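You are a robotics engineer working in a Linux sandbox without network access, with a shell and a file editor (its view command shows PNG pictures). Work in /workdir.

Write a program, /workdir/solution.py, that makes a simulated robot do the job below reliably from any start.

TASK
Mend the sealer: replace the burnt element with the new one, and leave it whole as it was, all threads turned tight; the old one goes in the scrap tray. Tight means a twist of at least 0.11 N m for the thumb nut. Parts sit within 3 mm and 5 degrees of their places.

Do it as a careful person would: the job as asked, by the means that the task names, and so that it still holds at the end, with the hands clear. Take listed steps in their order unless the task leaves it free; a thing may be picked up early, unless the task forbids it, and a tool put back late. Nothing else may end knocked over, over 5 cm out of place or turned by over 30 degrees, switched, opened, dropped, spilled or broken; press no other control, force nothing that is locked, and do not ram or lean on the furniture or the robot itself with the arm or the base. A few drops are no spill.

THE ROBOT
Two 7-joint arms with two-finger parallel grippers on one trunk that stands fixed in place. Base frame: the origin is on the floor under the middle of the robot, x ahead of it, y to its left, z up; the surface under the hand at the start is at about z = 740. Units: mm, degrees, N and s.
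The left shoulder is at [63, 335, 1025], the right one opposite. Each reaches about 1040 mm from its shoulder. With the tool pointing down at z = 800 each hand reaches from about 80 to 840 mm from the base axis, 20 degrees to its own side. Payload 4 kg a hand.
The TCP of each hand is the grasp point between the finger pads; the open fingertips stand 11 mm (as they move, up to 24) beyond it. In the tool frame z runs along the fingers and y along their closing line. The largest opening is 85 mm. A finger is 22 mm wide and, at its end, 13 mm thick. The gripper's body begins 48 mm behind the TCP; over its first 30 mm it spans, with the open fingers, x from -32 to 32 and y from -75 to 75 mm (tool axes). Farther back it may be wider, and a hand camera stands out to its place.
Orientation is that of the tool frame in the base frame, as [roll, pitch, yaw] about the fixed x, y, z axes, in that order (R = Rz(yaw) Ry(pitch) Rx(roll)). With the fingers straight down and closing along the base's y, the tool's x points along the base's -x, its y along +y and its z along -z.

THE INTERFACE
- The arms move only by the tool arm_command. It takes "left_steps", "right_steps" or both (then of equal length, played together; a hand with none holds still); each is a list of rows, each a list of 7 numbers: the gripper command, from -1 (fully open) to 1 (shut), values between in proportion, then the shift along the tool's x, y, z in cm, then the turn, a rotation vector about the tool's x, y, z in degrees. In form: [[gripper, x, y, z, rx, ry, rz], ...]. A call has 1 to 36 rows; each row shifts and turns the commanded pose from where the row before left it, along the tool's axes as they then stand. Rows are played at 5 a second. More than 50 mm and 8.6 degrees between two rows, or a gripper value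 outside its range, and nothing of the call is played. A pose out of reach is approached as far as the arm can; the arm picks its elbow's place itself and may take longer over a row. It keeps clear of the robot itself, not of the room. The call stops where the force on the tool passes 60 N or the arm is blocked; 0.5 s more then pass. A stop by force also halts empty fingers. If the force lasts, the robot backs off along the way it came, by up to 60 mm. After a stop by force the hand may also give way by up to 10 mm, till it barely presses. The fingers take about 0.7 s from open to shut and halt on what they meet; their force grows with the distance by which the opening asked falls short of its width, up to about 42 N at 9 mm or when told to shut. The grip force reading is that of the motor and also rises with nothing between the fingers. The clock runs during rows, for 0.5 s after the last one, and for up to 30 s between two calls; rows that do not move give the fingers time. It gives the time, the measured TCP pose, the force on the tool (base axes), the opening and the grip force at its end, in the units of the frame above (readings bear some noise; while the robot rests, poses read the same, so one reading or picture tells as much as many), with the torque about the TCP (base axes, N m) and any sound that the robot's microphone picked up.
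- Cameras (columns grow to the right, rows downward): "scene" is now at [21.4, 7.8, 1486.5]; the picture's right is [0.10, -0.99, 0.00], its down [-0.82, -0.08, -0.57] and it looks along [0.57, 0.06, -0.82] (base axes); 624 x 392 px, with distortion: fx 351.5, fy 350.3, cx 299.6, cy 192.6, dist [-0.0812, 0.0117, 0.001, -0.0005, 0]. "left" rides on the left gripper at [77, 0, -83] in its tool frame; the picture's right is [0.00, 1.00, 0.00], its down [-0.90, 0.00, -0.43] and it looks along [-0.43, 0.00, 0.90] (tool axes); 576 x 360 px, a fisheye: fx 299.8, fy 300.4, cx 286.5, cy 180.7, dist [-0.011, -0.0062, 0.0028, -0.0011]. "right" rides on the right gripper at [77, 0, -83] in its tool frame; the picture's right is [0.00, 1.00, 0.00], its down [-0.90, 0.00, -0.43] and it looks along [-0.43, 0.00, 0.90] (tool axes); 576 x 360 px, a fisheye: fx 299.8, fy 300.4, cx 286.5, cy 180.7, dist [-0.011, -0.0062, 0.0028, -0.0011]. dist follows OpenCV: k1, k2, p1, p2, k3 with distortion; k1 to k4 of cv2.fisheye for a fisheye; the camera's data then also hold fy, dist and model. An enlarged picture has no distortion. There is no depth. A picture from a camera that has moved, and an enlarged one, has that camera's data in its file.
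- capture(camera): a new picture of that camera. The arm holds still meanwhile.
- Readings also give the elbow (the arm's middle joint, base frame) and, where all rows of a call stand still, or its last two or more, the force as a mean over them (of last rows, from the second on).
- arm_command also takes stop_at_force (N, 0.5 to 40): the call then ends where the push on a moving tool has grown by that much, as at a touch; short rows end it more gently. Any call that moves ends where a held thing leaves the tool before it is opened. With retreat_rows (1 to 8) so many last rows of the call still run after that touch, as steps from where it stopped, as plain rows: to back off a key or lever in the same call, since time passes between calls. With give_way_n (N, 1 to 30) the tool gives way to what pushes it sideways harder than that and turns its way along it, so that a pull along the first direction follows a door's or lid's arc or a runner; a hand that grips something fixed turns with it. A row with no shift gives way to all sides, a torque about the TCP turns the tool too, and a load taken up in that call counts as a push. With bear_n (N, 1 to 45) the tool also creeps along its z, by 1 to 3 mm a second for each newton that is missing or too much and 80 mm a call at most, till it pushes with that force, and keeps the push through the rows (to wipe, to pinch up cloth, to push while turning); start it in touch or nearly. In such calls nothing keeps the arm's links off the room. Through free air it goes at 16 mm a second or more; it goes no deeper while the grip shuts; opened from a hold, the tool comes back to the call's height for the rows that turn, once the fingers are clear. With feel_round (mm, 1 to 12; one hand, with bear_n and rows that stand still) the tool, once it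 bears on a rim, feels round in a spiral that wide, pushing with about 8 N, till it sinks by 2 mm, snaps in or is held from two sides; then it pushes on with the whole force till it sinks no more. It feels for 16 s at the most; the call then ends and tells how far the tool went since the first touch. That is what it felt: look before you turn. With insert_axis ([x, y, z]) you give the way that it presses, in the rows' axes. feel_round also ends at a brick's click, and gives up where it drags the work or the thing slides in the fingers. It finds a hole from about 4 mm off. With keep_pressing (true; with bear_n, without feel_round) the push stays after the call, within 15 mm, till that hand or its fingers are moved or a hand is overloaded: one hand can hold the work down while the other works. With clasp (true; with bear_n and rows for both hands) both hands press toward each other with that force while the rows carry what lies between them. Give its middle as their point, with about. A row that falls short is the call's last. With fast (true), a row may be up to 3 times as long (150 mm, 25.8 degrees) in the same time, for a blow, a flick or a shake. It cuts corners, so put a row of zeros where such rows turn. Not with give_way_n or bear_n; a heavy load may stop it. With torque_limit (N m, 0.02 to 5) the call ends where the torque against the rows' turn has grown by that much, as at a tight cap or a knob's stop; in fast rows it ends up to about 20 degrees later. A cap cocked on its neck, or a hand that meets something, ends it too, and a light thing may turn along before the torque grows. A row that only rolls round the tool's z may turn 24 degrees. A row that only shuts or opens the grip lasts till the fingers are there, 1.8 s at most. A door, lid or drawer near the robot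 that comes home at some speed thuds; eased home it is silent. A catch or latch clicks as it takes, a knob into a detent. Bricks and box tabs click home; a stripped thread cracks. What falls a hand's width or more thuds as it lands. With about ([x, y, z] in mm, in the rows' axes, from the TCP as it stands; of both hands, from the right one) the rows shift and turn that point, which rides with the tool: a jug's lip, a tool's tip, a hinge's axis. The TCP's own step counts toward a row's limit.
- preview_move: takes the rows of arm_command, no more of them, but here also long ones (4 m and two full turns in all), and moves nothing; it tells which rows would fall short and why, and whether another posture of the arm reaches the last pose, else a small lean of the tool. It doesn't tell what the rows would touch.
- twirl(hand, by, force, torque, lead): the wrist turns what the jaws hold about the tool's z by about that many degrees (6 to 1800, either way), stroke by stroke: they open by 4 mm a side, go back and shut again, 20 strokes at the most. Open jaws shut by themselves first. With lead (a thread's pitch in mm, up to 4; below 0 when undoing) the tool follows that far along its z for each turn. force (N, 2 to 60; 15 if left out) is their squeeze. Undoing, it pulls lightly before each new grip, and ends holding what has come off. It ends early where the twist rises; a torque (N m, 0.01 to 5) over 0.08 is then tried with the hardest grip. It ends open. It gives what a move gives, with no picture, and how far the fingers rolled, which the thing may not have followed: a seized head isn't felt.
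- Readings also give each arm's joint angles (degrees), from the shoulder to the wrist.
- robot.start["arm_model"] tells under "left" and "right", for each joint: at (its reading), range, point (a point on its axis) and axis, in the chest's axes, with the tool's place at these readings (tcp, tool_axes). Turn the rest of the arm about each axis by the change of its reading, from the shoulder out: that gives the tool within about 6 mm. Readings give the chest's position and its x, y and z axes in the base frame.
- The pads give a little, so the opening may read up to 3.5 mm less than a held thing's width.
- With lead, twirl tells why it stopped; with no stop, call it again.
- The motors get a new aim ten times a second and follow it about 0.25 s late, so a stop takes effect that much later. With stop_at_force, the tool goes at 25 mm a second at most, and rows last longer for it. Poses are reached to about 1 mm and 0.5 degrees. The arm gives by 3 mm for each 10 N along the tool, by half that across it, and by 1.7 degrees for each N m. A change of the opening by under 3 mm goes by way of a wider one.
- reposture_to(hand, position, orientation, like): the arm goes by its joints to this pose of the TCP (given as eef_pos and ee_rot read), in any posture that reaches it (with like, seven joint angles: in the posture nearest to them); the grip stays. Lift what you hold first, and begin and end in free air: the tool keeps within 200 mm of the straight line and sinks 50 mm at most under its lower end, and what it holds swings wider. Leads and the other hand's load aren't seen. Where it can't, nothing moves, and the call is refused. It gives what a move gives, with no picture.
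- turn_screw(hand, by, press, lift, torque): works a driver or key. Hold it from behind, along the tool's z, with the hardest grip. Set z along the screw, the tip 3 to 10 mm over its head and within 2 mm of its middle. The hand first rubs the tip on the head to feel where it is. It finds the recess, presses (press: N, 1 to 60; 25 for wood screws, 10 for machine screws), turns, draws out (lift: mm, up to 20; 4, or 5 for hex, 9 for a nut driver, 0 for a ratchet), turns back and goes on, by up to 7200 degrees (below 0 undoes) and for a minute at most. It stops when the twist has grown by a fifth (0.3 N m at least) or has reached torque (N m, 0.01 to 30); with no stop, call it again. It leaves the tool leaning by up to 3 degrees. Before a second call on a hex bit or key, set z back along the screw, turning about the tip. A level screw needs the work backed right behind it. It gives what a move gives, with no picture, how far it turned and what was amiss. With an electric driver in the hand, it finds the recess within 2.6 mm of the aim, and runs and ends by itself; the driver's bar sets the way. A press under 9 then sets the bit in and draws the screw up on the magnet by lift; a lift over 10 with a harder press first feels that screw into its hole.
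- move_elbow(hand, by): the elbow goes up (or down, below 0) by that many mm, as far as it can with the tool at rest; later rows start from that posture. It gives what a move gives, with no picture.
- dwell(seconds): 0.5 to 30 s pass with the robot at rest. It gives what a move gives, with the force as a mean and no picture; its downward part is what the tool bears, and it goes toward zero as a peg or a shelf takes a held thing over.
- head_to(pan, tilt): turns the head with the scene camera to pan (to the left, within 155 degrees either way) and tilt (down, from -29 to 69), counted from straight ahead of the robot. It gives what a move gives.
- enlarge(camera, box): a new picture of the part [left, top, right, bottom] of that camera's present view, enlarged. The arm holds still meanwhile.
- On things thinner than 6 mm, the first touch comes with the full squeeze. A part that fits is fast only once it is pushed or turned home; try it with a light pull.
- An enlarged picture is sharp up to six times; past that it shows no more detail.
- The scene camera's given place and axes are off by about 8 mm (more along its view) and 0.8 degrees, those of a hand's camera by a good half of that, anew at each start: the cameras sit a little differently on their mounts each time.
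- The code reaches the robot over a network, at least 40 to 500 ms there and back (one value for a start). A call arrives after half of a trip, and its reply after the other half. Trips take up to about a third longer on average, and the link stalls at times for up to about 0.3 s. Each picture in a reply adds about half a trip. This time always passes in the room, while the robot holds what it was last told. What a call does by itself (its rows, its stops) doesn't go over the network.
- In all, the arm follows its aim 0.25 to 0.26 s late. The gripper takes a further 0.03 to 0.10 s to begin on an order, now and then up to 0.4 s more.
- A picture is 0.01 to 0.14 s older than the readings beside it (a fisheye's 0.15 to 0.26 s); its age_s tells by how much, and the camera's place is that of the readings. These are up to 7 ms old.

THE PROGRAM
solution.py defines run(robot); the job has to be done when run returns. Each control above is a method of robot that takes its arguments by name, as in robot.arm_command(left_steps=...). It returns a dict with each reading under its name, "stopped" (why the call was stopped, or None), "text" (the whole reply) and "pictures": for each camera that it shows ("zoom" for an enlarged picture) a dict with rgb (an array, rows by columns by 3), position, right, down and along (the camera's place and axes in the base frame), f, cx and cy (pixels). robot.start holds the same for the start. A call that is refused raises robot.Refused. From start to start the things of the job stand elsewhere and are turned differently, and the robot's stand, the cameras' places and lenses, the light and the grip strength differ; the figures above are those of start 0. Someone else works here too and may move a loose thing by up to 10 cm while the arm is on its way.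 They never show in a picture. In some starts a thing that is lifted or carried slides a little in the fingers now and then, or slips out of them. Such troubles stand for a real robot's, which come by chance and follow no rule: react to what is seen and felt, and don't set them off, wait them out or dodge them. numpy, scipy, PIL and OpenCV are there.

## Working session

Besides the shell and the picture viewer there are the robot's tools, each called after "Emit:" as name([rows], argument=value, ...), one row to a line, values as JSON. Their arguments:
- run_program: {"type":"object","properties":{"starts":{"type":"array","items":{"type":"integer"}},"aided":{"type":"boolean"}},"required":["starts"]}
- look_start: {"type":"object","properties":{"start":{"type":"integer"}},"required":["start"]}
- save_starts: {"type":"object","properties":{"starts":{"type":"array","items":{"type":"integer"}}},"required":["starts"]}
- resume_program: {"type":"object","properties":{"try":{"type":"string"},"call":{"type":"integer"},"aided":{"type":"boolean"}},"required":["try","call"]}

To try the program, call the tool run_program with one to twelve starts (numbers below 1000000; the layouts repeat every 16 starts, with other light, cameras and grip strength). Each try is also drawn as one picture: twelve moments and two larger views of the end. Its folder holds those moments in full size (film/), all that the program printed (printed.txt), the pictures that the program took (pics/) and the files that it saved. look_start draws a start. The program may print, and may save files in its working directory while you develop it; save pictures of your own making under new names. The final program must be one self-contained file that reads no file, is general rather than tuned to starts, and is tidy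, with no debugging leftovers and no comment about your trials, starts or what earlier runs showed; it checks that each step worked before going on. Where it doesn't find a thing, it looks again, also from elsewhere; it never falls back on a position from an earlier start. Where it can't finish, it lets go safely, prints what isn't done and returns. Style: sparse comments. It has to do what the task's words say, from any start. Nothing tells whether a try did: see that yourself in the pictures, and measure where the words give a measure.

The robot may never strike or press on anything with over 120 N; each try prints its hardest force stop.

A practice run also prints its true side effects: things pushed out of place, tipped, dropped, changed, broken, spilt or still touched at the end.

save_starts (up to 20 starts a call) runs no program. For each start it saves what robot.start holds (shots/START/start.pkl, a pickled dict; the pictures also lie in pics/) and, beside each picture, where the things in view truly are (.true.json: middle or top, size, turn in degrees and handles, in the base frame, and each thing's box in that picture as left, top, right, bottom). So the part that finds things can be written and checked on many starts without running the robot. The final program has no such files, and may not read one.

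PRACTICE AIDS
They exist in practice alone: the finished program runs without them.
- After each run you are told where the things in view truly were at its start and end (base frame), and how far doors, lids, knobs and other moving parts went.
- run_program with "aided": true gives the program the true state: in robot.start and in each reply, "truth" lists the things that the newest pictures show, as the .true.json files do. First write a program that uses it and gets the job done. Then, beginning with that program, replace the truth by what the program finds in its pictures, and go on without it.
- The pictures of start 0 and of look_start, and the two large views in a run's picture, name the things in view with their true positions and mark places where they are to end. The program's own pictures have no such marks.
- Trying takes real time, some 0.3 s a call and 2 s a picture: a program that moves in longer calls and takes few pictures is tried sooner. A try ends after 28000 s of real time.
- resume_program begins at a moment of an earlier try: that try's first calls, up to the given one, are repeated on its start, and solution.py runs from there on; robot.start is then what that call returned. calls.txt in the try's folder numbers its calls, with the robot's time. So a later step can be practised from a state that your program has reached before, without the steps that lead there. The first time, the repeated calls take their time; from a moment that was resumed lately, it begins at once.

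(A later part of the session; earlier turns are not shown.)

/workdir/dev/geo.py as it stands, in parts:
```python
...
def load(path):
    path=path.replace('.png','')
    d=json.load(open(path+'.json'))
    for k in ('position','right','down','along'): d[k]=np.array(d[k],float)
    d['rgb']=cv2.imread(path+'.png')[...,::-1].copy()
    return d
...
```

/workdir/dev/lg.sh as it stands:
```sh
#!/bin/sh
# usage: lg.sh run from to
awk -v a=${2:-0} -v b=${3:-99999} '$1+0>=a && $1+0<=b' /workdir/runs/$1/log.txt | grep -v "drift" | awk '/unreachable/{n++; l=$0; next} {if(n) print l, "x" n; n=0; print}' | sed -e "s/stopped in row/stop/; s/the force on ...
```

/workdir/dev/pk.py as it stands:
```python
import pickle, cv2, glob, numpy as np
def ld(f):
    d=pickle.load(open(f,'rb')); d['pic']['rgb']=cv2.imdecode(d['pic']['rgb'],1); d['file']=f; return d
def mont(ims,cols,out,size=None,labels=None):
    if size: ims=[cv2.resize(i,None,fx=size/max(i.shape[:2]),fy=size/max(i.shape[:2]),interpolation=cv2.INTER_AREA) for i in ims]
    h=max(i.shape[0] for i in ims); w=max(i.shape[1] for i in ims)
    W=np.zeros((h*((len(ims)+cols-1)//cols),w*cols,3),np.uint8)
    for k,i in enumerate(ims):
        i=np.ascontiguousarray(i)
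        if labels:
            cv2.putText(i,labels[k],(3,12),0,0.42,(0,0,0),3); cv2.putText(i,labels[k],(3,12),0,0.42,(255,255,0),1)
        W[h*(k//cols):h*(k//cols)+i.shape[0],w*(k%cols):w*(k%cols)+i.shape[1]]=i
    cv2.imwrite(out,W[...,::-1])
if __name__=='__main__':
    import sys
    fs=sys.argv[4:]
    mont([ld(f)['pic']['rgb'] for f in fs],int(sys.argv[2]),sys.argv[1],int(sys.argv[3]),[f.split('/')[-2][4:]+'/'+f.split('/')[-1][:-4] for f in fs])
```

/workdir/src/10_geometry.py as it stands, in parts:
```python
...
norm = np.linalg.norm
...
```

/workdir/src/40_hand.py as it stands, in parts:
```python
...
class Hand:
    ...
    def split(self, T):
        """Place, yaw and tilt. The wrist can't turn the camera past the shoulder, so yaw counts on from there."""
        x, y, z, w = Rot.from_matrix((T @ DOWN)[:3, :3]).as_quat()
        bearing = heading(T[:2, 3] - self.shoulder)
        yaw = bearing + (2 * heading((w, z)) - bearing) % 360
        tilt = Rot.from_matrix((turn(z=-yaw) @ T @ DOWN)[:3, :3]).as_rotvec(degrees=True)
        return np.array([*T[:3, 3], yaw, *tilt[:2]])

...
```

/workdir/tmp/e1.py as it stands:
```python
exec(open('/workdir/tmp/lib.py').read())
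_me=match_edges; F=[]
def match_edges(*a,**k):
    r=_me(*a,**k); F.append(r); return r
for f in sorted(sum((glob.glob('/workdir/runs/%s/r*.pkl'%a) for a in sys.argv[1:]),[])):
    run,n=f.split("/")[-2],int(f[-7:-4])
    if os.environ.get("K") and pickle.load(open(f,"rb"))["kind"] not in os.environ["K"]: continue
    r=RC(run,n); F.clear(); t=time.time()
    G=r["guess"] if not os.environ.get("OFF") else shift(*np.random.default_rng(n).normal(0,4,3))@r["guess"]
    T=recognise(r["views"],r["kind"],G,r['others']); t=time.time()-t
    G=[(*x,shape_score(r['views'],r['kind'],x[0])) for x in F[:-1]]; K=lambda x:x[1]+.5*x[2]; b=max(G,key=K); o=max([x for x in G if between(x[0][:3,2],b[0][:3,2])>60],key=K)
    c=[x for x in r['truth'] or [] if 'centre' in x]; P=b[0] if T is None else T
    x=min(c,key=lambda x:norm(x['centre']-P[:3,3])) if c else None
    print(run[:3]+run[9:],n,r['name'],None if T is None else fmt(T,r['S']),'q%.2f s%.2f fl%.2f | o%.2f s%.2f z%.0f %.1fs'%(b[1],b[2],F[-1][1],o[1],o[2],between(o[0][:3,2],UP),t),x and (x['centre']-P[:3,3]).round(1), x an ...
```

```bash
cd /workdir && dev/lg.sh 019_start26 655 830 | cut -c1-200; echo ======; dev/lg.sh 019_start17 715 790; echo ...;  dev/lg.sh 019_start17 1285 1400
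```

```text
 661.1 lift element L j13,-11,61
 663.0 over_tray L 
 672.9 ~ <-305.9 -249.7 101.6 y-261.4 z179.1@78> [-0.4 -1. -0.4] tz -0.01 gap 0.0 ['heard: thud', 'stop 7 : the held thing left the tool; the commanded pose is now the ']
 672.9 !! over_tray the burnt element slipped out
 672.9 recover L 
 679.5 scrap element L 
 679.5 survey L 
 680.9 change_hands L 
 693.3 inspect element <-371.9 -328.4 5.0 y-2.7 z1.5@84> R 
 693.3 unreachable <-346.2 -352.2 217.0 y-152.7 z180.0@0> right hand would fall short: row 9, 10 (row 9: the arm would meet the robot's body; short by 10.0 mm and 0.0 d x
 703.2 v45 best (<-371.4 -337.1 7.9 y0.2 z106.4@0> 0.74) flat 0.22 other 0.17 true element [114.7 92.4 -5.2] tilt 180
 703.2 inspect element <-333.8 17.4 1.3 y2.4 z0.4@92> R 
 717.4 v47 best (<-343.0 -10.2 7.1 y-0.0 z96.4@180> 0.26) flat 0.16 other 0.08 true clip [231.5 61.5 2.7] tilt 0
 730.1 inspect element <-262.0 -263.6 31.3 y-1.5 z0.2@-92> R 
 739.5 v50 best (<-256.1 -244.7 2.7 y-182.4 z177.7@10> 0.80) flat 0.80 other 0.58 true element [-0.5 -0. 0. ] tilt 180
 739.5 inspect -> <-256.0 -244.4 2.1 y-182.5 z180.0@-149>
 739.5 survey R 
 782.4 change_hands R 
 821.4 !! scrap the scrap tray was not found
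 821.4 recover L 
 829.6 scrap element L 
 829.6 change_hands L 
======
 721.5 ~ <0.2 -24.1 84.6 y-269.8 z178.6@-98> [0.3 0.2 0.4] tz 0.02 gap 14.2 ['stop 18 : force
 721.5 let_go R j25,-20,50
 723.4 inspect element <0.1 1.3 68.9 y-0.1 z0.5@-113> R 
 728.1 v45 best (<-4.6 0.6 65.6 y-180.2 z96.6@180> 0.79) flat 0.69 other 0.74 true element [4.4 0.4 2.4] tilt 0
 728.1 inspect -> <-0.3 0.7 69.9 y-0.2 z0.0@-173>
 728.1 screw_on nut+104 R 
 728.1 fetch nut+104 . R 
 738.8 seize nut+104 <-111.3 99.9 25.9 y-180.0 z180.0@0> R 
 738.8 fit (<-111.3 100.1 7.2 y-248.5 z0.0@18> 0.63) 
 738.8 fit (<-111.3 100.1 7.2 y-248.5 z0.0@18> 0.63) 
 746.8 lift nut+104 R j2,-2,38
 748.6 stroke nut+104 -> (<-0.0 104.0 96.2 y69.0 z180.0@0> <-0.0 104.0 96.2 y-225.0 z180.0@0> 66)
 748.6 !! fetch no way to bring the thumb nut to its place
 748.6 recover R 
 750.6 put_down R 
 754.4 lower <-130.0 140.4 25.8 y90.0 z180.0@-0> R 
 758.1 ~ <-130.1 140.4 25.5 y-269.6 z179.8@-180> [ 0. -0.5 -0.3] tz 0.03 gap 17.7 ['stop 7 : force
 758.1 let_go R j24,-26,44
 771.6 reposture [-8.2, 16.2, -73.7, 97.1, 16.1, 78.8, 111.1]
 774.9 now [33.2, 5.7, -18.3, 98.2, 1.8, 76.4, 127.8]
 774.9 screw_on nut+104 R 
 774.9 inspect nut+104 <-130.2 139.9 7.2 y-269.6 z0.2@0> R 
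 784.1 v48 best (<-130.1 138.4 8.3 y0.5 z3.1@-161> 0.55) flat 0.47 other 0.32 true nut [-0.3 0.3 -1.2] tilt 0
 784.1 inspect -> <-130.2 138.5 8.1 y0.4 z0.0@63>
 784.1 fetch nut+104 . R 
...
1285.5 INJECT
1291.4 !! fetch the cover slipped out
1291.4 recover R 
1303.2 lay_on cover R 
1303.2 survey R 
1304.6 inspect cover <-150.3 -106.6 27.6 y-179.4 z0.5@-89> R 
1317.9 v63 best (<-140.5 -105.0 10.0 y1.5 z172.3@-4> 0.71) flat 0.55 other 0.30 true cover [11.3 -0.3 1. ] tilt 171
1317.9 inspect -> <-140.5 -105.0 10.0 y1.5 z172.3@-4>
1317.9 fetch cover R 
1317.9 park cover R 
1317.9 turn_over cover R 
1317.9 survey R 
1336.2 seize cover <-132.8 -74.5 32.7 y-88.4 z172.3@-4> R 
1336.2 fit (<-140.8 -106.0 10.0 y1.6 z172.3@-4> 0.66) 
1336.2 fit (<-140.8 -106.0 10.0 y1.6 z172.3@-4> 0.66) 
1352.9 lift cover R j-3,29,14
1363.9 !! turn_over the cover slipped out
1363.9 recover R 
1373.1 reposture [-10.6, 32.0, -95.2, 97.2, 32.0, 86.8, 91.6]
1377.3 now [30.7, 5.9, -21.2, 98.2, 2.1, 76.4, 127.2]
1377.3 lay_on cover R 
1377.3 survey R 
```

View /workdir/runs/019_start26/film.png

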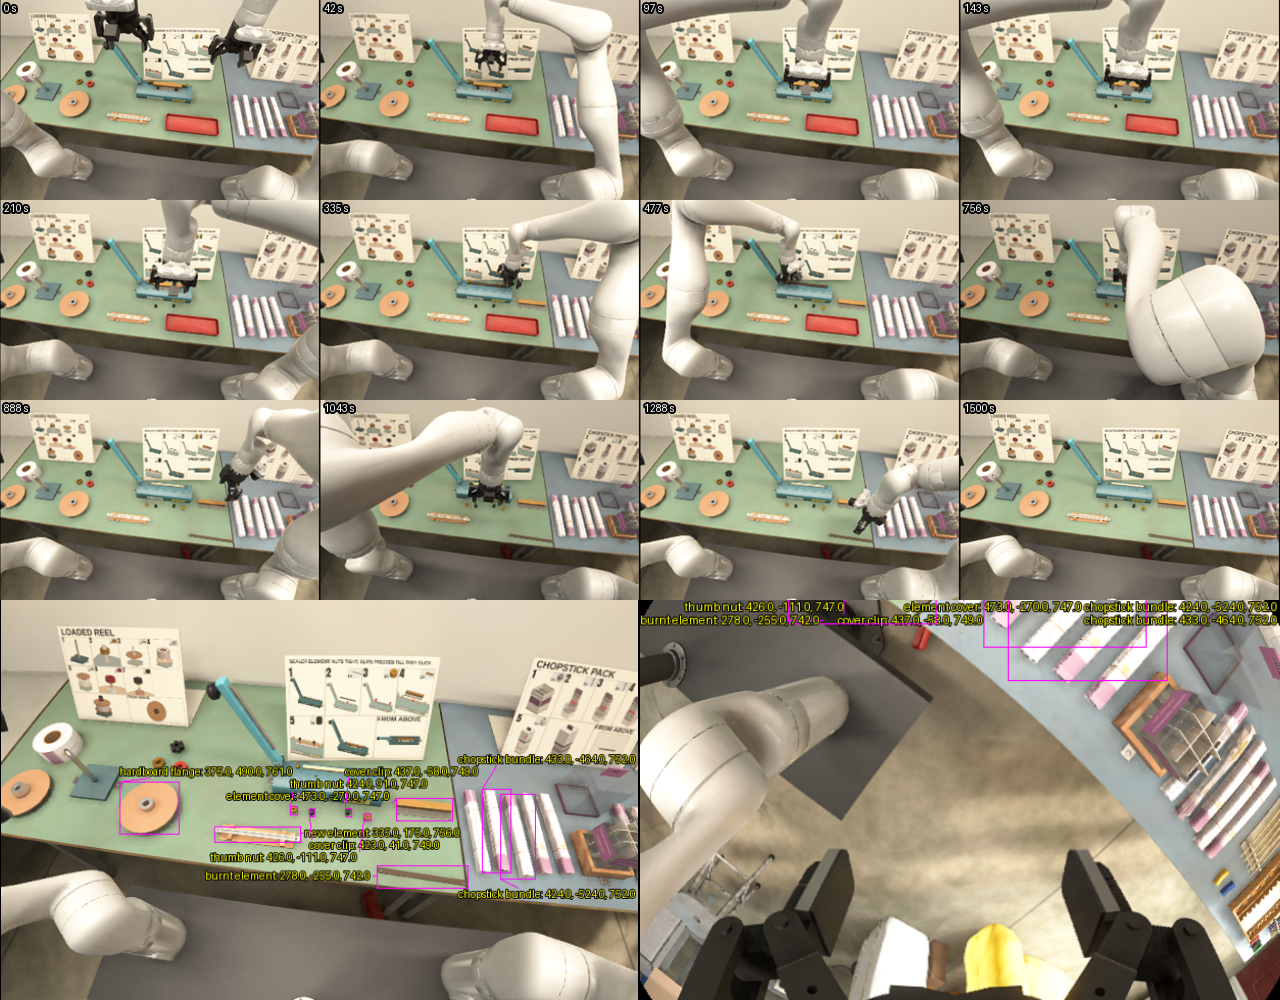

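```bash
cd /workdir && cat > tmp/tr.py <<'E'
import sys,glob,pickle,numpy as np
run,name=sys.argv[1:3]; last=None
for f in sorted(glob.glob('/workdir/runs/%s/v*.pkl'%run)):
    d=pickle.load(open(f,'rb'))
    c=[(np.round(t['centre']).tolist(),t.get('tilt'),t.get('yaw')) for t in d['truth'] or [] if name in t['name'] and 'centre' in t]
    if c and c!=last: print(f[-7:-4],c,'tool',d['tool'][:3,3].round()); last=c
E
python tmp/tr.py 019_start26 tray; dev/lg.sh 019_start26 625 665; grep -n "" runs/019_start26/calls.txt | awk -F'[ :]+' '{print}' | grep -E " 6[67][0-9]\.[0-9]" | cut -c1-200; python tmp/tr.py 019_start17 tray
```

```text
003 [([335.0, -155.0, 752.0], 0, -90.0)] tool [ 380. -100. 1119.]
042 [([286.0, -168.0, 752.0], 0, -80.0)] tool [ 336. -221.  842.]
043 [([222.0, -194.0, 751.0], 3, -82.0)] tool [ 292. -232.  842.]
 628.6 v38 best (<-110.8 101.6 7.4 y-0.2 z3.6@-179> 0.71) flat 0.64 other 0.39 true nut [ 0.6 -0.1 0.1] tilt 0
 628.6 inspect -> <-110.8 101.6 7.6 y-0.1 z0.0@-0>
 628.6 scrap element L 
 628.6 survey L 
 642.6 take element L 
 648.5 seize element <0.0 -26.0 90.8 y-270.0 z180.0@0> L 
 648.5 fit (<-0.3 0.0 68.0 y-0.0 z0.0@0> 0.76) 
 648.5 fit (<-0.3 0.0 68.0 y-0.0 z0.0@0> 0.76) 
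 661.1 lift element L j13,-11,61
 663.0 over_tray L 
257:257 661.1 s arm_command
258:258 663.0 s arm_command
259:259 663.4 s preview_move
260:260 667.4 s arm_command
261:261 667.6 s capture
262:262 668.1 s preview_move
263:263 670.0 s arm_command
264:264 670.3 s capture
265:265 670.9 s preview_move
266:266 672.9 s arm_command
267:267 674.1 s arm_command
268:268 674.4 s preview_move
269:269 679.5 s arm_command
270:270 679.7 s preview_move
003 [([285.0, -205.0, 752.0], 0, -90.0)] tool [ 380. -100. 1120.]
062 [([284.0, -205.0, 752.0], 0, -90.0)] tool [ 278.  -69. 1062.]
067 [([281.0, 42.0, 774.0], 9, 160.0)] tool [ 279.  -68. 1060.]
068 [([280.0, 42.0, 774.0], 9, 160.0)] tool [329. -49. 959.]
069 [([279.0, 42.0, 774.0], 9, 160.0)] tool [319. -59. 960.]
070 [([274.0, 43.0, 769.0], 6, 158.0)] tool [329. -69. 960.]
```

```bash
cd /workdir && python dev/pk.py tmp/a.png 3 560 runs/019_start26/v04[0-4].pkl runs/019_start17/v06[3-7].pkl; python - <<'E'
import pickle,numpy as np
for n in (41,42,43):
    d=pickle.load(open('/workdir/runs/019_start26/v%03d.pkl'%n,'rb'))
    print(n,d['gap'],[(t['name'],np.round(t['centre']).tolist(),t.get('tilt'),t.get('yaw')) for t in d['truth'] if 'burnt' in t['name']])
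E
```

```text
41 30.0 [('burnt element', [534.0, -10.0, 808.0], 0, -90.0)]
42 13.9 [('burnt element', [336.0, -199.0, 800.0], 31, -89.0)]
43 13.9 [('burnt element', [287.0, -210.0, 800.0], 31, -76.0)]
```

View /workdir/tmp/a.png

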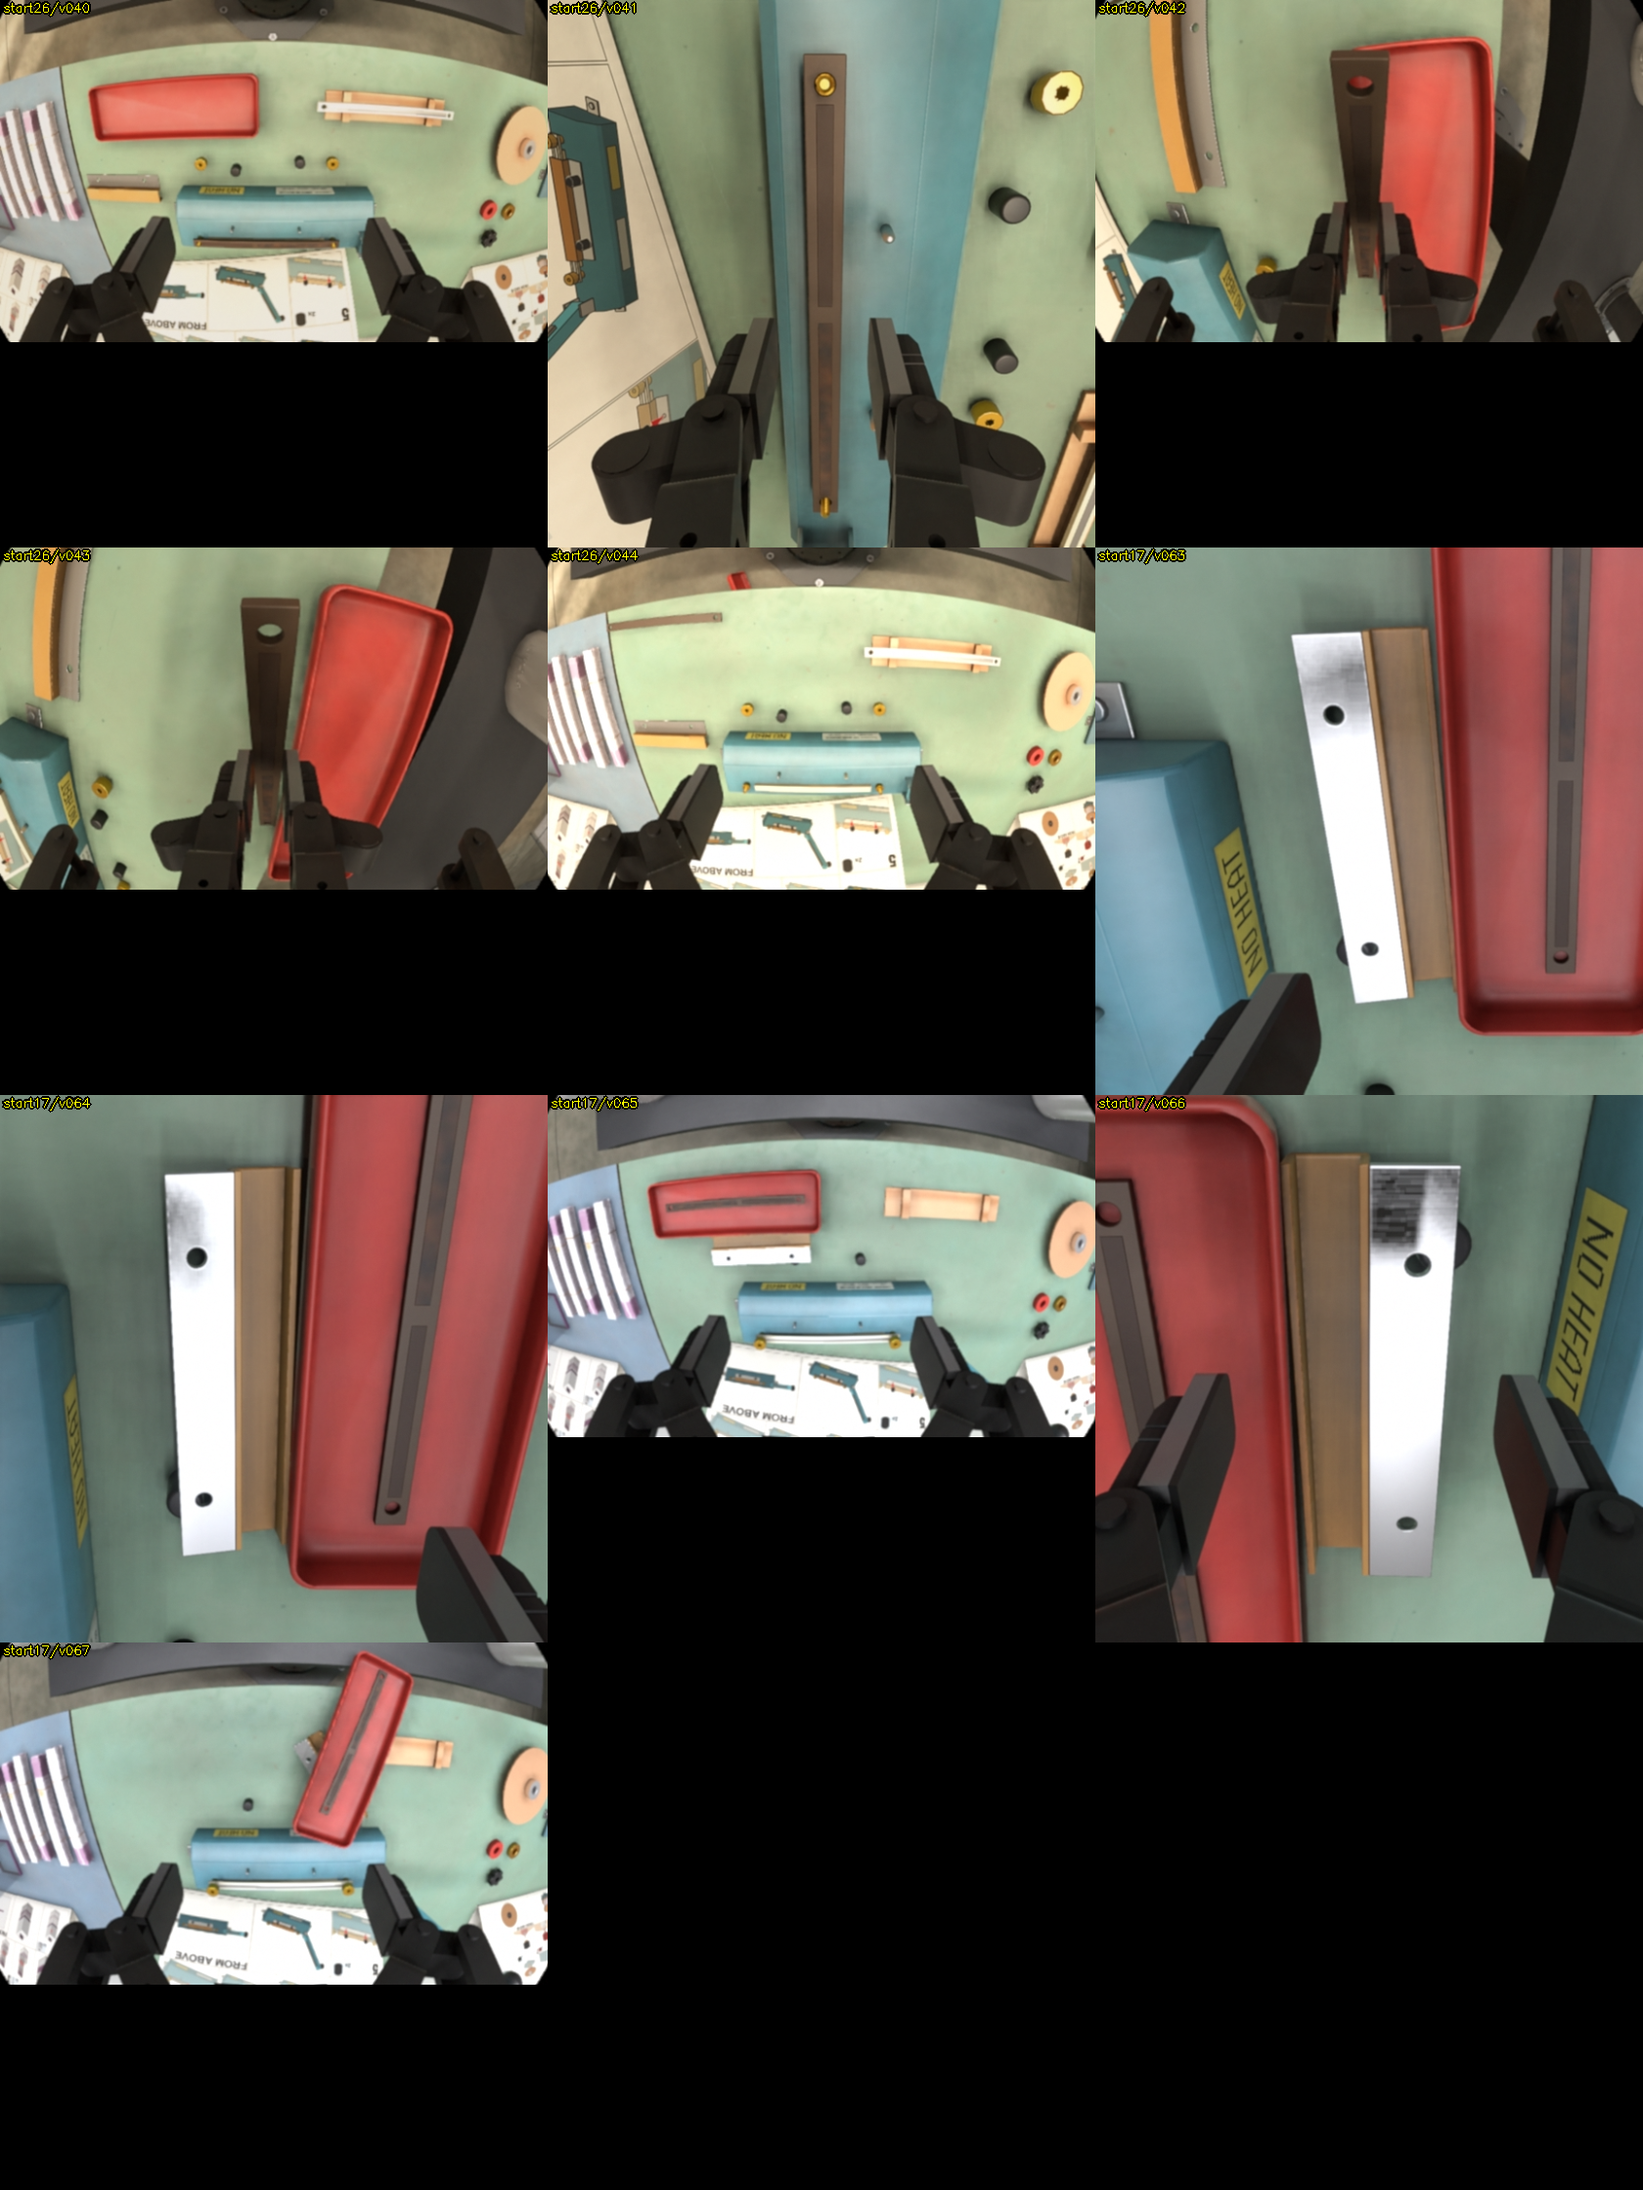

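```bash
cd /workdir && python - <<'E'
import re,glob,pickle,numpy as np
n=0
for f in sorted(glob.glob('runs/01[2-9]*/log.txt')):
    last=''
    for l in open(f):
        if ' lift ' in l: last=l.split()[2]
        m=re.search(r'v(\d+) grip \[(.*?)\] \[(.*?)\] q (\S+)(.*)',l)
        if m and last in('element','cover'):
            a=np.array(m[2].split(),float); b=np.array(m[3].split(),float); n+=1
            if np.abs(a).max()>1.6 or np.abs(b).max()>2.5: print(f[5:-8],last,a,b,m[4],m[5][:45])
print(n)
# burnt element tilt when seen over the tray
out=[]
for d in sorted(glob.glob('runs/01[3-9]*')):
    for f in sorted(glob.glob(d+'/v*.pkl')):
        v=pickle.load(open(f,'rb'))
        if 12<v['gap']<15.5:
            for t in v['truth'] or []:
                if 'burnt' in t['name'] and 'centre' in t and abs(t['centre'][2]-v['tool'][2,3])<60 and np.linalg.norm(t['centre'][:2]-v['tool'][:2,3])<35: out.append(t['tilt'])
print(out)
E
dev/lg.sh 019_start26 0 2000 | grep -n "~" | head -30 | cut -c1-150
```

```text
012_start5 element [0.  0.2 2.1] [0.2 1.7 0. ] 0.90  true element [ 0.5 -0.   2.1] tilt 0
013_start10 cover [-0.3 -0.1  2.8] [-1.3 -0.8 -0.1] 0.85  true cover [-11.4  -0.6  -1. ] tilt 0
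013_start2 cover [-0.6  0.2 -1.9] [-1.6 -1.   0. ] 0.69  true cover [-11.7  -0.5  -1.2] tilt 0
013_start6 element [ 0.4  0.2 -2.7] [-0.4 -2.2  0.1] 0.76  true element [ 0.4  0.2 -1.8] tilt 0
013_start6 cover [-0.1  0.1 -0.9] [-2.8 -1.1  0. ] 0.82  true cover [-12.3  -0.6   0.1] tilt 1
013_start7 element [ 0.1 -0.  -2.1] [-0.  -2.1  0. ] 0.73  true element [ 0.4  0.5 -2.6] tilt 0
013_start7 cover [-0.4  0.  -2. ] [-1.5 -1.9  0.2] 0.79  true cover [-12.1  -0.9  -0.8] tilt 0
013_start8 element [-0.4 -0.1 -2. ] [ 0.6 -2.2 -0.1] 0.73  true element [ 0.1  0.1 -1.8] tilt 0
013_start8 cover [-0.5  0.1 -0.3] [-3.2 -1.2  0. ] 0.78  true cover [-11.5  -1.1   0.2] tilt 1
013_start9 cover [-0.4  0.1 -1.8] [-1.9 -1.   0.1] 0.82  true cover [-11.8  -0.9  -0.1] tilt 0
015_start0 element [-0.  -0.1 -2.3] [ 0.2 -2.3 -0.1] 0.70  true element [ 0.4 -0.2 -2.9] tilt 0
015_start1 element [-0.3 -0.2  1.7] [-1.2  1.7 -0.3] 0.79  true element [-0.6 -0.4  2.5] tilt 0
015_start4 element [ 0.7  0.2 -1.5] [-0.9 -2.8  0.2] 0.84  true element [-0.1  0.2 -3.6] tilt 0
015_start4 cover [-0.7  0.5 -1.9] [-2.7 -2.3  0.3] 0.71  true cover [-11.5  -1.   -0.8] tilt 1
018_start14 element [-0.3  0.2 -2.3] [-0.4 -1.7  0.1] 0.76  true element [ 0.4  0.5 -1.7] tilt 0
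018_start3 cover [ 0.1  0.  -2.6] [ 1.6 -1.3 -0. ] 0.59  true cover [  0.8  -0.8 -11.6] tilt 99
018_start8 cover [-1.4  0.9  4.6] [-1.4 -1.3 -0.7] 0.74  true cover [  2.2 -11.   11.9] tilt 46
018_start8 cover [-5.9  0.1  1.9] [-1.7 -0.6  0.1] 0.60  true cover [  6.  -10.1  10.8] tilt 54
018_start9 cover [-0.2 -0.2 -4.8] [ 1.1 -2.9 -0.2] 0.61  true cover [ 0.8 -4.7 12.4] tilt 90
018_start9 cover [-0.5 -0.2 -3.6] [ 0.8 -3.  -0.1] 0.62  true cover [ 0.2 -4.3 11.9] tilt 90
019_start16 element [ 0.3 -0.  -1.8] [ 0.2 -2.3 -0. ] 0.69  true element [-0.2 -0.4 -0.9] tilt 0
019_start16 cover [-0.   0.3 -2.2] [-1.5 -1.3  0.2] 0.79  true cover [-11.7  -0.9  -0.4] tilt 1
019_start17 element [-0.2 -0.1 -2.4] [ 0.3 -2.  -0.1] 0.70  true element [ 0.4 -0.3 -1.1] tilt 0
019_start22 element [ 0.3 -0.  -1. ] [ 0.1 -3.7 -0. ] 0.83  true element [ 0.1 -0.8  0. ] tilt 3
019_start23 element [ 0.5  0.2 -2.7] [-0.8 -2.3  0.2] 0.81  true element [ 0.3 -0.5 -2.8] tilt 0
019_start23 element [ 0.2 -0.  -2.2] [ 0.2 -1.2  0. ] 0.79  true element [ 0.3  0.  -5.3] tilt 3
019_start23 cover [ 0.1  0.2 -1.7] [-2.  -0.8  0.1] 0.82  true cover [-11.2  -0.9  -0.5] tilt 1
019_start24 element [ 0.1 -0.1 -2.3] [ 0.4 -2.6 -0.1] 0.74  true element [ 0.3 -0.4 -3.3] tilt 1
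019_start25 element [ 0.3 -0.1 -2.1] [ 0.3 -1.9 -0.1] 0.71  true element [ 0.2 -0.4 -0.1] tilt 0
63
[0, 0, 0, 0, 3, 0, 0, 0, 3, 0, 0, 0, 0, 0, 0, 2, 1, 0, 0, 0, 0, 31, 31]
31: 129.7 ~ <-24.2 49.1 111.6 y0.0 z179.8@-63> [-0.1 -0.3 -0.2] tz -0.03 gap 16.2 ['heard: pop']
52: 180.5 ~ <-25.8 -50.6 111.6 y0.0 z179.7@18> [ 0.2 -0.2 -0.4] tz 0.01 gap 16.2 ['heard: pop']
55: 187.6 ~ <-110.4 -49.0 24.2 y0.0 z179.6@34> [ 0.2 -0.2 1.1] tz 0.00 gap 12.8 ['stop 8 : force
71: 242.7 ~ <-49.8 -260.0 29.5 y90.0 z179.9@45> [1.1 0.1 0.6] tz 0.00 gap 22.7 ['stop 7 : force
87: 432.9 ~ <-109.4 -100.8 25.5 y-179.8 z179.6@-135> [-0.6 -1.4 -0.8] tz 0.00 gap 18.6 ['stop 7 : force
106: 620.1 ~ <-109.4 100.5 32.6 y-269.9 z179.8@27> [ 0.1 0.1 -0.7] tz -0.03 gap 17.5 ['stop 4 : force
119: 672.9 ~ <-305.9 -249.7 101.6 y-261.4 z179.1@78> [-0.4 -1. -0.4] tz -0.01 gap 0.0 ['heard: thud', 'stop 7 : the held thing left the tool; the comm
```

```bash
cd /workdir && dev/lg.sh 019_start22 728 1100 | grep -v "fit (" | head -70; echo =====; dev/lg.sh 019_start27 615 750
```

```text
 731.1 !! fetch the thumb nut slipped out
 731.1 recover L 
 737.1 screw_on nut+104 L 
 737.1 survey L 
 738.5 inspect nut+104 <-131.5 93.0 7.3 y-240.3 z0.0@0> L 
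 748.5 v50 best (<-131.1 93.0 9.5 y-70.2 z89.4@-70> 0.76) flat 0.76 other 0.40 true nut [-0.2 -0.1 -1. ] tilt 90
 748.5 inspect -> <-131.1 93.1 9.6 y-70.5 z90.0@-71>
 748.5 fetch nut+104 . L 
 748.5 park nut+104 L 
 748.5 move_aside nut+104 L 
 748.5 survey L 
 758.8 take nut+104 L 
 770.2 seize nut+104 <-131.1 93.1 28.3 y-70.5 z180.0@0> L 
 782.0 lift nut+104 L j40,-46,37
 783.8 put_down False L 
 792.5 lower <-120.0 160.1 27.6 y90.0 z179.9@-90> L 
 796.0 ~ <-120.0 160.5 28.0 y90.0 z179.8@180> [-0.2 1. 1.4] tz 0.00 gap 17.9 ['stop 7 : force
 796.0 let_go L j-10,14,25
 797.8 inspect nut+104 <-120.1 160.5 9.7 y89.9 z89.9@90> L 
 803.8 v54 best (<-119.8 160.2 9.5 y89.8 z90.0@90> 0.73) flat 0.72 other 0.31 true nut [-0.1 0.6 -1. ] tilt 90
 803.8 inspect -> <-119.8 160.2 9.5 y89.8 z90.0@90>
 803.8 move_aside nut+104 L 
 803.8 survey L 
 825.7 seize nut+104 <-119.7 174.4 29.8 y-90.2 z148.0@-90> L 
 833.9 lift nut+104 L j6,-66,39
 835.7 put_down True L 
 835.7 unreachable <-110.0 240.2 22.0 y-270.0 z122.0@-90> left hand would fall short: row 7, 8 (row 7: joint 4 at its end (1 is at the shoulder); short by 1.0 mm and 3. x
 835.7 !! put_down no room to set the thumb nut down
 835.7 recover L 
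 866.6 put_down L 
 869.4 lower <-90.0 214.5 29.4 y-90.0 z147.9@-90> L 
 873.0 ~ <-90.5 215.1 29.6 y-90.0 z147.9@-90> [0.7 0.3 1. ] tz 0.02 gap 17.5 ['stop 7 : force
 873.0 let_go L j9,-59,45
 888.2 screw_on nut+104 L 
 888.2 inspect nut+104 <-90.5 200.6 9.5 y89.8 z90.0@90> L 
 895.2 v58 best (<-90.0 200.4 7.6 y-268.8 z89.7@91> 0.78) flat 0.77 other 0.41 true nut [-0.5 0.1 0.9] tilt 90
 895.2 inspect -> <-90.0 200.4 7.5 y-268.8 z90.0@91>
 895.2 fetch nut+104 . L 
 895.2 park nut+104 L 
 895.2 move_aside nut+104 L 
 895.2 survey L 
 920.3 seize nut+104 <-90.3 214.6 28.7 y-88.8 z148.0@-89> L 
 929.2 lift nut+104 L j6,-59,43
 931.0 put_down True L 
 931.0 unreachable <-60.0 261.2 21.3 y90.0 z122.0@-90> left hand would fall short: row 8 (row 8: joint 4 at its end (1 is at the shoulder); short by 3.0 mm and 39.0 x21
 931.0 !! put_down no room to set the thumb nut down
 931.0 recover L 
 956.4 put_down L 
 958.5 lower <-120.0 173.8 30.5 y-90.0 z148.0@-90> L 
 962.1 ~ <-120.1 174.4 29.6 y-89.9 z148.0@-90> [-0.5 0.1 1. ] tz -0.02 gap 17.5 ['stop 7 : force
 962.1 let_go L j3,-65,38
 977.0 screw_on nut+104 L 
 977.0 change_hands L 
 988.0 inspect nut+104 <-119.8 160.9 9.8 y89.7 z90.0@90> R 
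 993.4 v62 best (<-120.5 162.0 10.3 y-269.7 z89.5@90> 0.57) flat 0.57 other 0.29 true nut [-0. 0.2 -0.5] tilt 90
 993.4 inspect -> <-120.4 162.0 10.4 y-269.8 z90.0@90>
 993.4 fetch nut+104 . R 
 993.4 park nut+104 R 
 993.4 move_aside nut+104 R 
 993.4 change_hands R 
1012.0 survey L 
1028.7 seize nut+104 <-120.9 175.8 29.4 y-89.6 z148.0@-90> L 
1040.7 lift nut+104 L j0,-64,36
1042.5 put_down True L 
1042.5 unreachable <-70.0 220.9 22.0 y-270.0 z122.0@-90> left hand would fall short: row 8 (row 8: joint 4 at its end (1 is at the shoulder); short by 2.0 mm and 40.0 x24
1042.5 !! put_down no room to set the thumb nut down
1042.5 recover L 
1069.8 put_down L 
1071.9 lower <-100.0 224.5 30.2 y-90.0 z147.9@-90> L 
1075.5 ~ <-100.2 225.1 30.1 y-90.1 z147.8@-90> [-0.9 -0.3 1.1] tz -0.02 gap 17.3 ['stop 7 : force
=====
 615.0 lower <-109.8 100.0 26.2 y-180.0 z179.8@-153> L 
 615.0 INJECT
 618.7 !! lower the thumb nut slipped out
 618.7 recover L 
 627.9 park nut+104 L 
 627.9 survey L 
 629.4 inspect nut+104 <-111.6 81.2 7.3 y50.0 z0.0@0> L 
 641.1 v36 best (<-114.5 80.9 7.0 y-0.0 z10.8@3> 0.27) flat 0.16 other 0.26 true nut [0.6 0.4 2.8] tilt 51
 641.1 inspect nut+104 <-12.6 537.8 7.4 y-24.4 z0.0@0> L 
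 657.3 v38 best (<-9.6 537.4 1.3 y24.8 z81.2@25> 0.19) flat 0.19 other 0.19 true bush [11.4 2.7 6.5] tilt 0
 657.3 change_hands L 
 714.4 inspect nut+104 <-113.7 63.2 22.8 y1.6 z0.0@0> R 
 722.6 v41 best (<-112.0 82.0 17.0 y-95.6 z89.5@-96> 0.26) flat 0.25 other 0.24 true nut [-1.9 -0.6 -7.8] tilt 51
 731.8 inspect nut+104 <171.9 -100.2 7.9 y-24.7 z0.0@0> R 
 739.7 v44 best (<166.1 -97.7 8.9 y-0.3 z99.1@-0> 0.23) flat 0.13 other 0.22 true element [-166.6 97.2 59.3] tilt 0
 739.7 change_hands R 
 739.7 !! change_hands no way to a view of the table
 739.7 recover R 
 747.2 unreachable <-205.0 -10.0 280.0 y-180.1 z179.8@26> right hand would fall short: row 2, 3 (row 2: joint 4 at its end (1 is at the shoulder); short by 82.0 mm and x1
 747.2 park nut+104 R 
 747.2 survey R 
 747.2 unreachable <-205.0 -10.0 280.0 y-180.1 z179.8@26> right hand would fall short: row 2, 3 (row 2: joint 4 at its end (1 is at the shoulder); short by 82.0 mm and x1
 747.2 !! survey no way to a view of the table
 747.2 recover R 
```

```bash
cd /workdir && dev/lg.sh 019_start17 784 830 | grep -v "fit ("; dev/lg.sh 019_start17 1015 1090 | grep -v "fit ("; grep -h "stroke nut" runs/019_start{17,18,25}/log.txt | cut -c1-120 | uniq -f2
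```

```text
 784.1 v48 best (<-130.1 138.4 8.3 y0.5 z3.1@-161> 0.55) flat 0.47 other 0.32 true nut [-0.3 0.3 -1.2] tilt 0
 784.1 inspect -> <-130.2 138.5 8.1 y0.4 z0.0@63>
 784.1 fetch nut+104 . R 
 792.7 seize nut+104 <-130.2 138.5 26.8 y-90.0 z180.0@0> R 
 802.9 lift nut+104 R j-8,8,40
 804.8 stroke nut+104 -> (<-0.0 104.0 96.2 y69.0 z180.0@0> <-0.0 104.0 96.2 y-225.0 z180.0@0> 66)
 811.8 check_grip R 
 811.8 v51 grip [-0.2 -0. -0.1] [-0. 0. -0.] q 0.47 true nut [ 0.1 -0.8 -0.3] tilt 1
 811.8 fetch -> <-0.0 104.0 77.5 y-225.0 z0.0@0>
 811.8 stroke nut+104 -> (<-0.0 104.0 96.2 y69.0 z180.0@0> <-0.0 104.0 96.2 y-225.0 z180.0@0> 66)
 819.9 ~ <0.8 104.2 103.8 y-224.9 z179.6@-101> [-0.5 0.9 0. ] tz -0.01 gap 17.8 ['stop 9 : force
 819.9 start_thread 66 R 
 823.4 tighten <-0.0 104.0 97.0 y-225.0 z180.0@0> 66 R 
1019.4 seize nut-104 <-108.6 -111.2 26.9 y-180.0 z180.0@0> R 
1032.5 lift nut-104 R j8,-13,21
1034.4 stroke nut-104 -> (<-0.0 -104.0 96.2 y45.0 z180.0@0> <-0.0 -104.0 96.2 y-225.0 z180.0@0> 90)
1034.4 !! fetch no way to bring the thumb nut to its place
1034.4 recover R 
1036.2 put_down R 
1038.9 lower <-109.6 -0.0 25.8 y-180.0 z180.0@3> R 
1042.5 ~ <-109.4 -0.6 26.0 y-180.1 z179.6@-0> [-0.1 0.2 -0.3] tz 0.01 gap 17.6 ['stop 6 : force
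1042.5 let_go R j10,-13,29
1051.3 screw_on nut-104 R 
1051.3 inspect nut-104 <-109.7 -0.6 7.8 y-180.1 z0.4@180> R 
1060.3 v55 best (<-110.1 -0.2 7.3 y-180.1 z2.8@-168> 0.53) flat 0.46 other 0.33 true nut [ 0.9 0.2 -0.2] tilt 0
1060.3 inspect -> <-110.2 -0.2 7.5 y-180.0 z0.0@-18>
1060.3 fetch nut-104 . R 
1070.2 seize nut-104 <-110.2 -0.2 26.2 y0.0 z180.0@0> R 
1084.6 lift nut-104 R j-36,44,38
1086.5 stroke nut-104 -> (<-0.0 -104.0 96.2 y45.0 z180.0@0> <-0.0 -104.0 96.2 y-225.0 z180.0@0> 90)
 237.8     stroke nut-104 -> (<-0.0 -104.0 96.2 y45.0 z180.0@0> <-0.0 -104.0 96.2 y-225.0 z180.0@0> 90)
 417.2     stroke nut+104 -> (<-0.0 104.0 96.2 y69.0 z180.0@0> <-0.0 104.0 96.2 y-225.0 z180.0@0> 66)
1034.4    stroke nut-104 -> (<-0.0 -104.0 96.2 y45.0 z180.0@0> <-0.0 -104.0 96.2 y-225.0 z180.0@0> 90)
 270.2     stroke nut-104 -> (<0.0 -104.0 96.2 y45.0 z180.0@0> <0.0 -104.0 96.2 y-225.0 z180.0@0> 90)
 460.2     stroke nut+104 -> (<0.0 104.0 96.2 y69.0 z180.0@0> <0.0 104.0 96.2 y-225.0 z180.0@0> 66)
1174.6    stroke nut-104 -> (<0.0 -104.0 96.2 y45.0 z180.0@0> <0.0 -104.0 96.2 y-225.0 z180.0@0> 90)
 476.0     stroke nut+104 -> (<0.0 104.0 96.2 y69.0 z180.0@0> <0.0 104.0 96.2 y-225.0 z180.0@0> 66)
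1187.5    stroke nut-104 -> (<0.0 -104.0 96.2 y45.0 z180.0@0> <0.0 -104.0 96.2 y-225.0 z180.0@0> 90)
```

```bash
cd /workdir && dev/lg.sh 019_start22 1075 1110 | head -20; cd tmp; K=NEW python e1.py '019*' 2>&1 | grep " 6[5-9]\.\| 7[01]\.\|None" | cut -c1-150
```

```text
1075.5 ~ <-100.2 225.1 30.1 y-90.1 z147.8@-90> [-0.9 -0.3 1.1] tz -0.02 gap 17.3 ['stop 7 : force
1075.5 let_go L j4,-56,42
1091.0 screw_on nut+104 L 
1091.0 inspect nut+104 <-100.3 210.6 9.2 y89.8 z90.1@90> L 
1097.4 v66 best (<-100.2 211.6 9.2 y-269.6 z90.4@90> 0.75) flat 0.75 other 0.36 true nut [-0.3 -1. -0.7] tilt 90
1097.4 inspect -> <-100.2 211.6 9.3 y-269.7 z90.0@90>
1097.4 fetch nut+104 . L 
1097.4 park nut+104 L 
1097.4 move_aside nut+104 L 
1097.4 survey L 
1097.4 !! survey no way to a view of the table
1097.4 recover L 
1107.3 screw_on nut+104 L 
1107.3 inspect nut+104 <-100.2 211.6 9.3 y-269.7 z90.0@90> L 
1107.3 survey L 
1107.3 !! survey no way to a view of the table
1107.3 recover L 
01916 50 NEW <-0.3 0.3 68.4 y0.4 z0.0@178> q0.80 s0.92 fl0.79 | o0.79 s0.49 z96 1.4s [ 0.2 -0.4  0.6] 0
01917 45 NEW <-0.3 0.7 69.9 y-0.2 z0.0@-173> q0.74 s0.93 fl0.69 | o0.79 s0.51 z97 1.4s [ 0.2  0.3 -1.8] 0
01918 46 NEW <-0.4 -0.2 68.9 y-0.0 z0.0@180> q0.80 s0.91 fl0.79 | o0.73 s0.49 z95 1.4s [ 0.3 -0.1 -0.7] 0
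01921 51 NEW <0.8 -0.8 68.4 y-0.1 z0.0@0> q0.81 s0.91 fl0.80 | o0.70 s0.42 z94 1.5s [ 0.2 -0.2  0. ] 0
01922 46 NEW <-0.4 -1.0 68.1 y-0.2 z0.0@-179> q0.79 s0.90 fl0.77 | o0.74 s0.52 z98 1.6s [ 0.3 -0.2 -0.6] 0
01923 48 NEW <-0.8 -1.1 69.4 y0.1 z0.0@-7> q0.75 s0.92 fl0.72 | o0.28 s0.92 z180 1.4s [-0.2  0.2 -1.3] 0
01924 48 NEW <0.3 -0.5 68.6 y0.0 z0.0@-176> q0.75 s0.93 fl0.73 | o0.72 s0.53 z97 1.4s [ 0.3  0.2 -0.4] 0
01925 50 NEW <0.6 -0.4 68.7 y-0.2 z0.0@-177> q0.79 s0.92 fl0.76 | o0.74 s0.51 z97 1.4s [ 0.2  0.4 -0.4] 0
```

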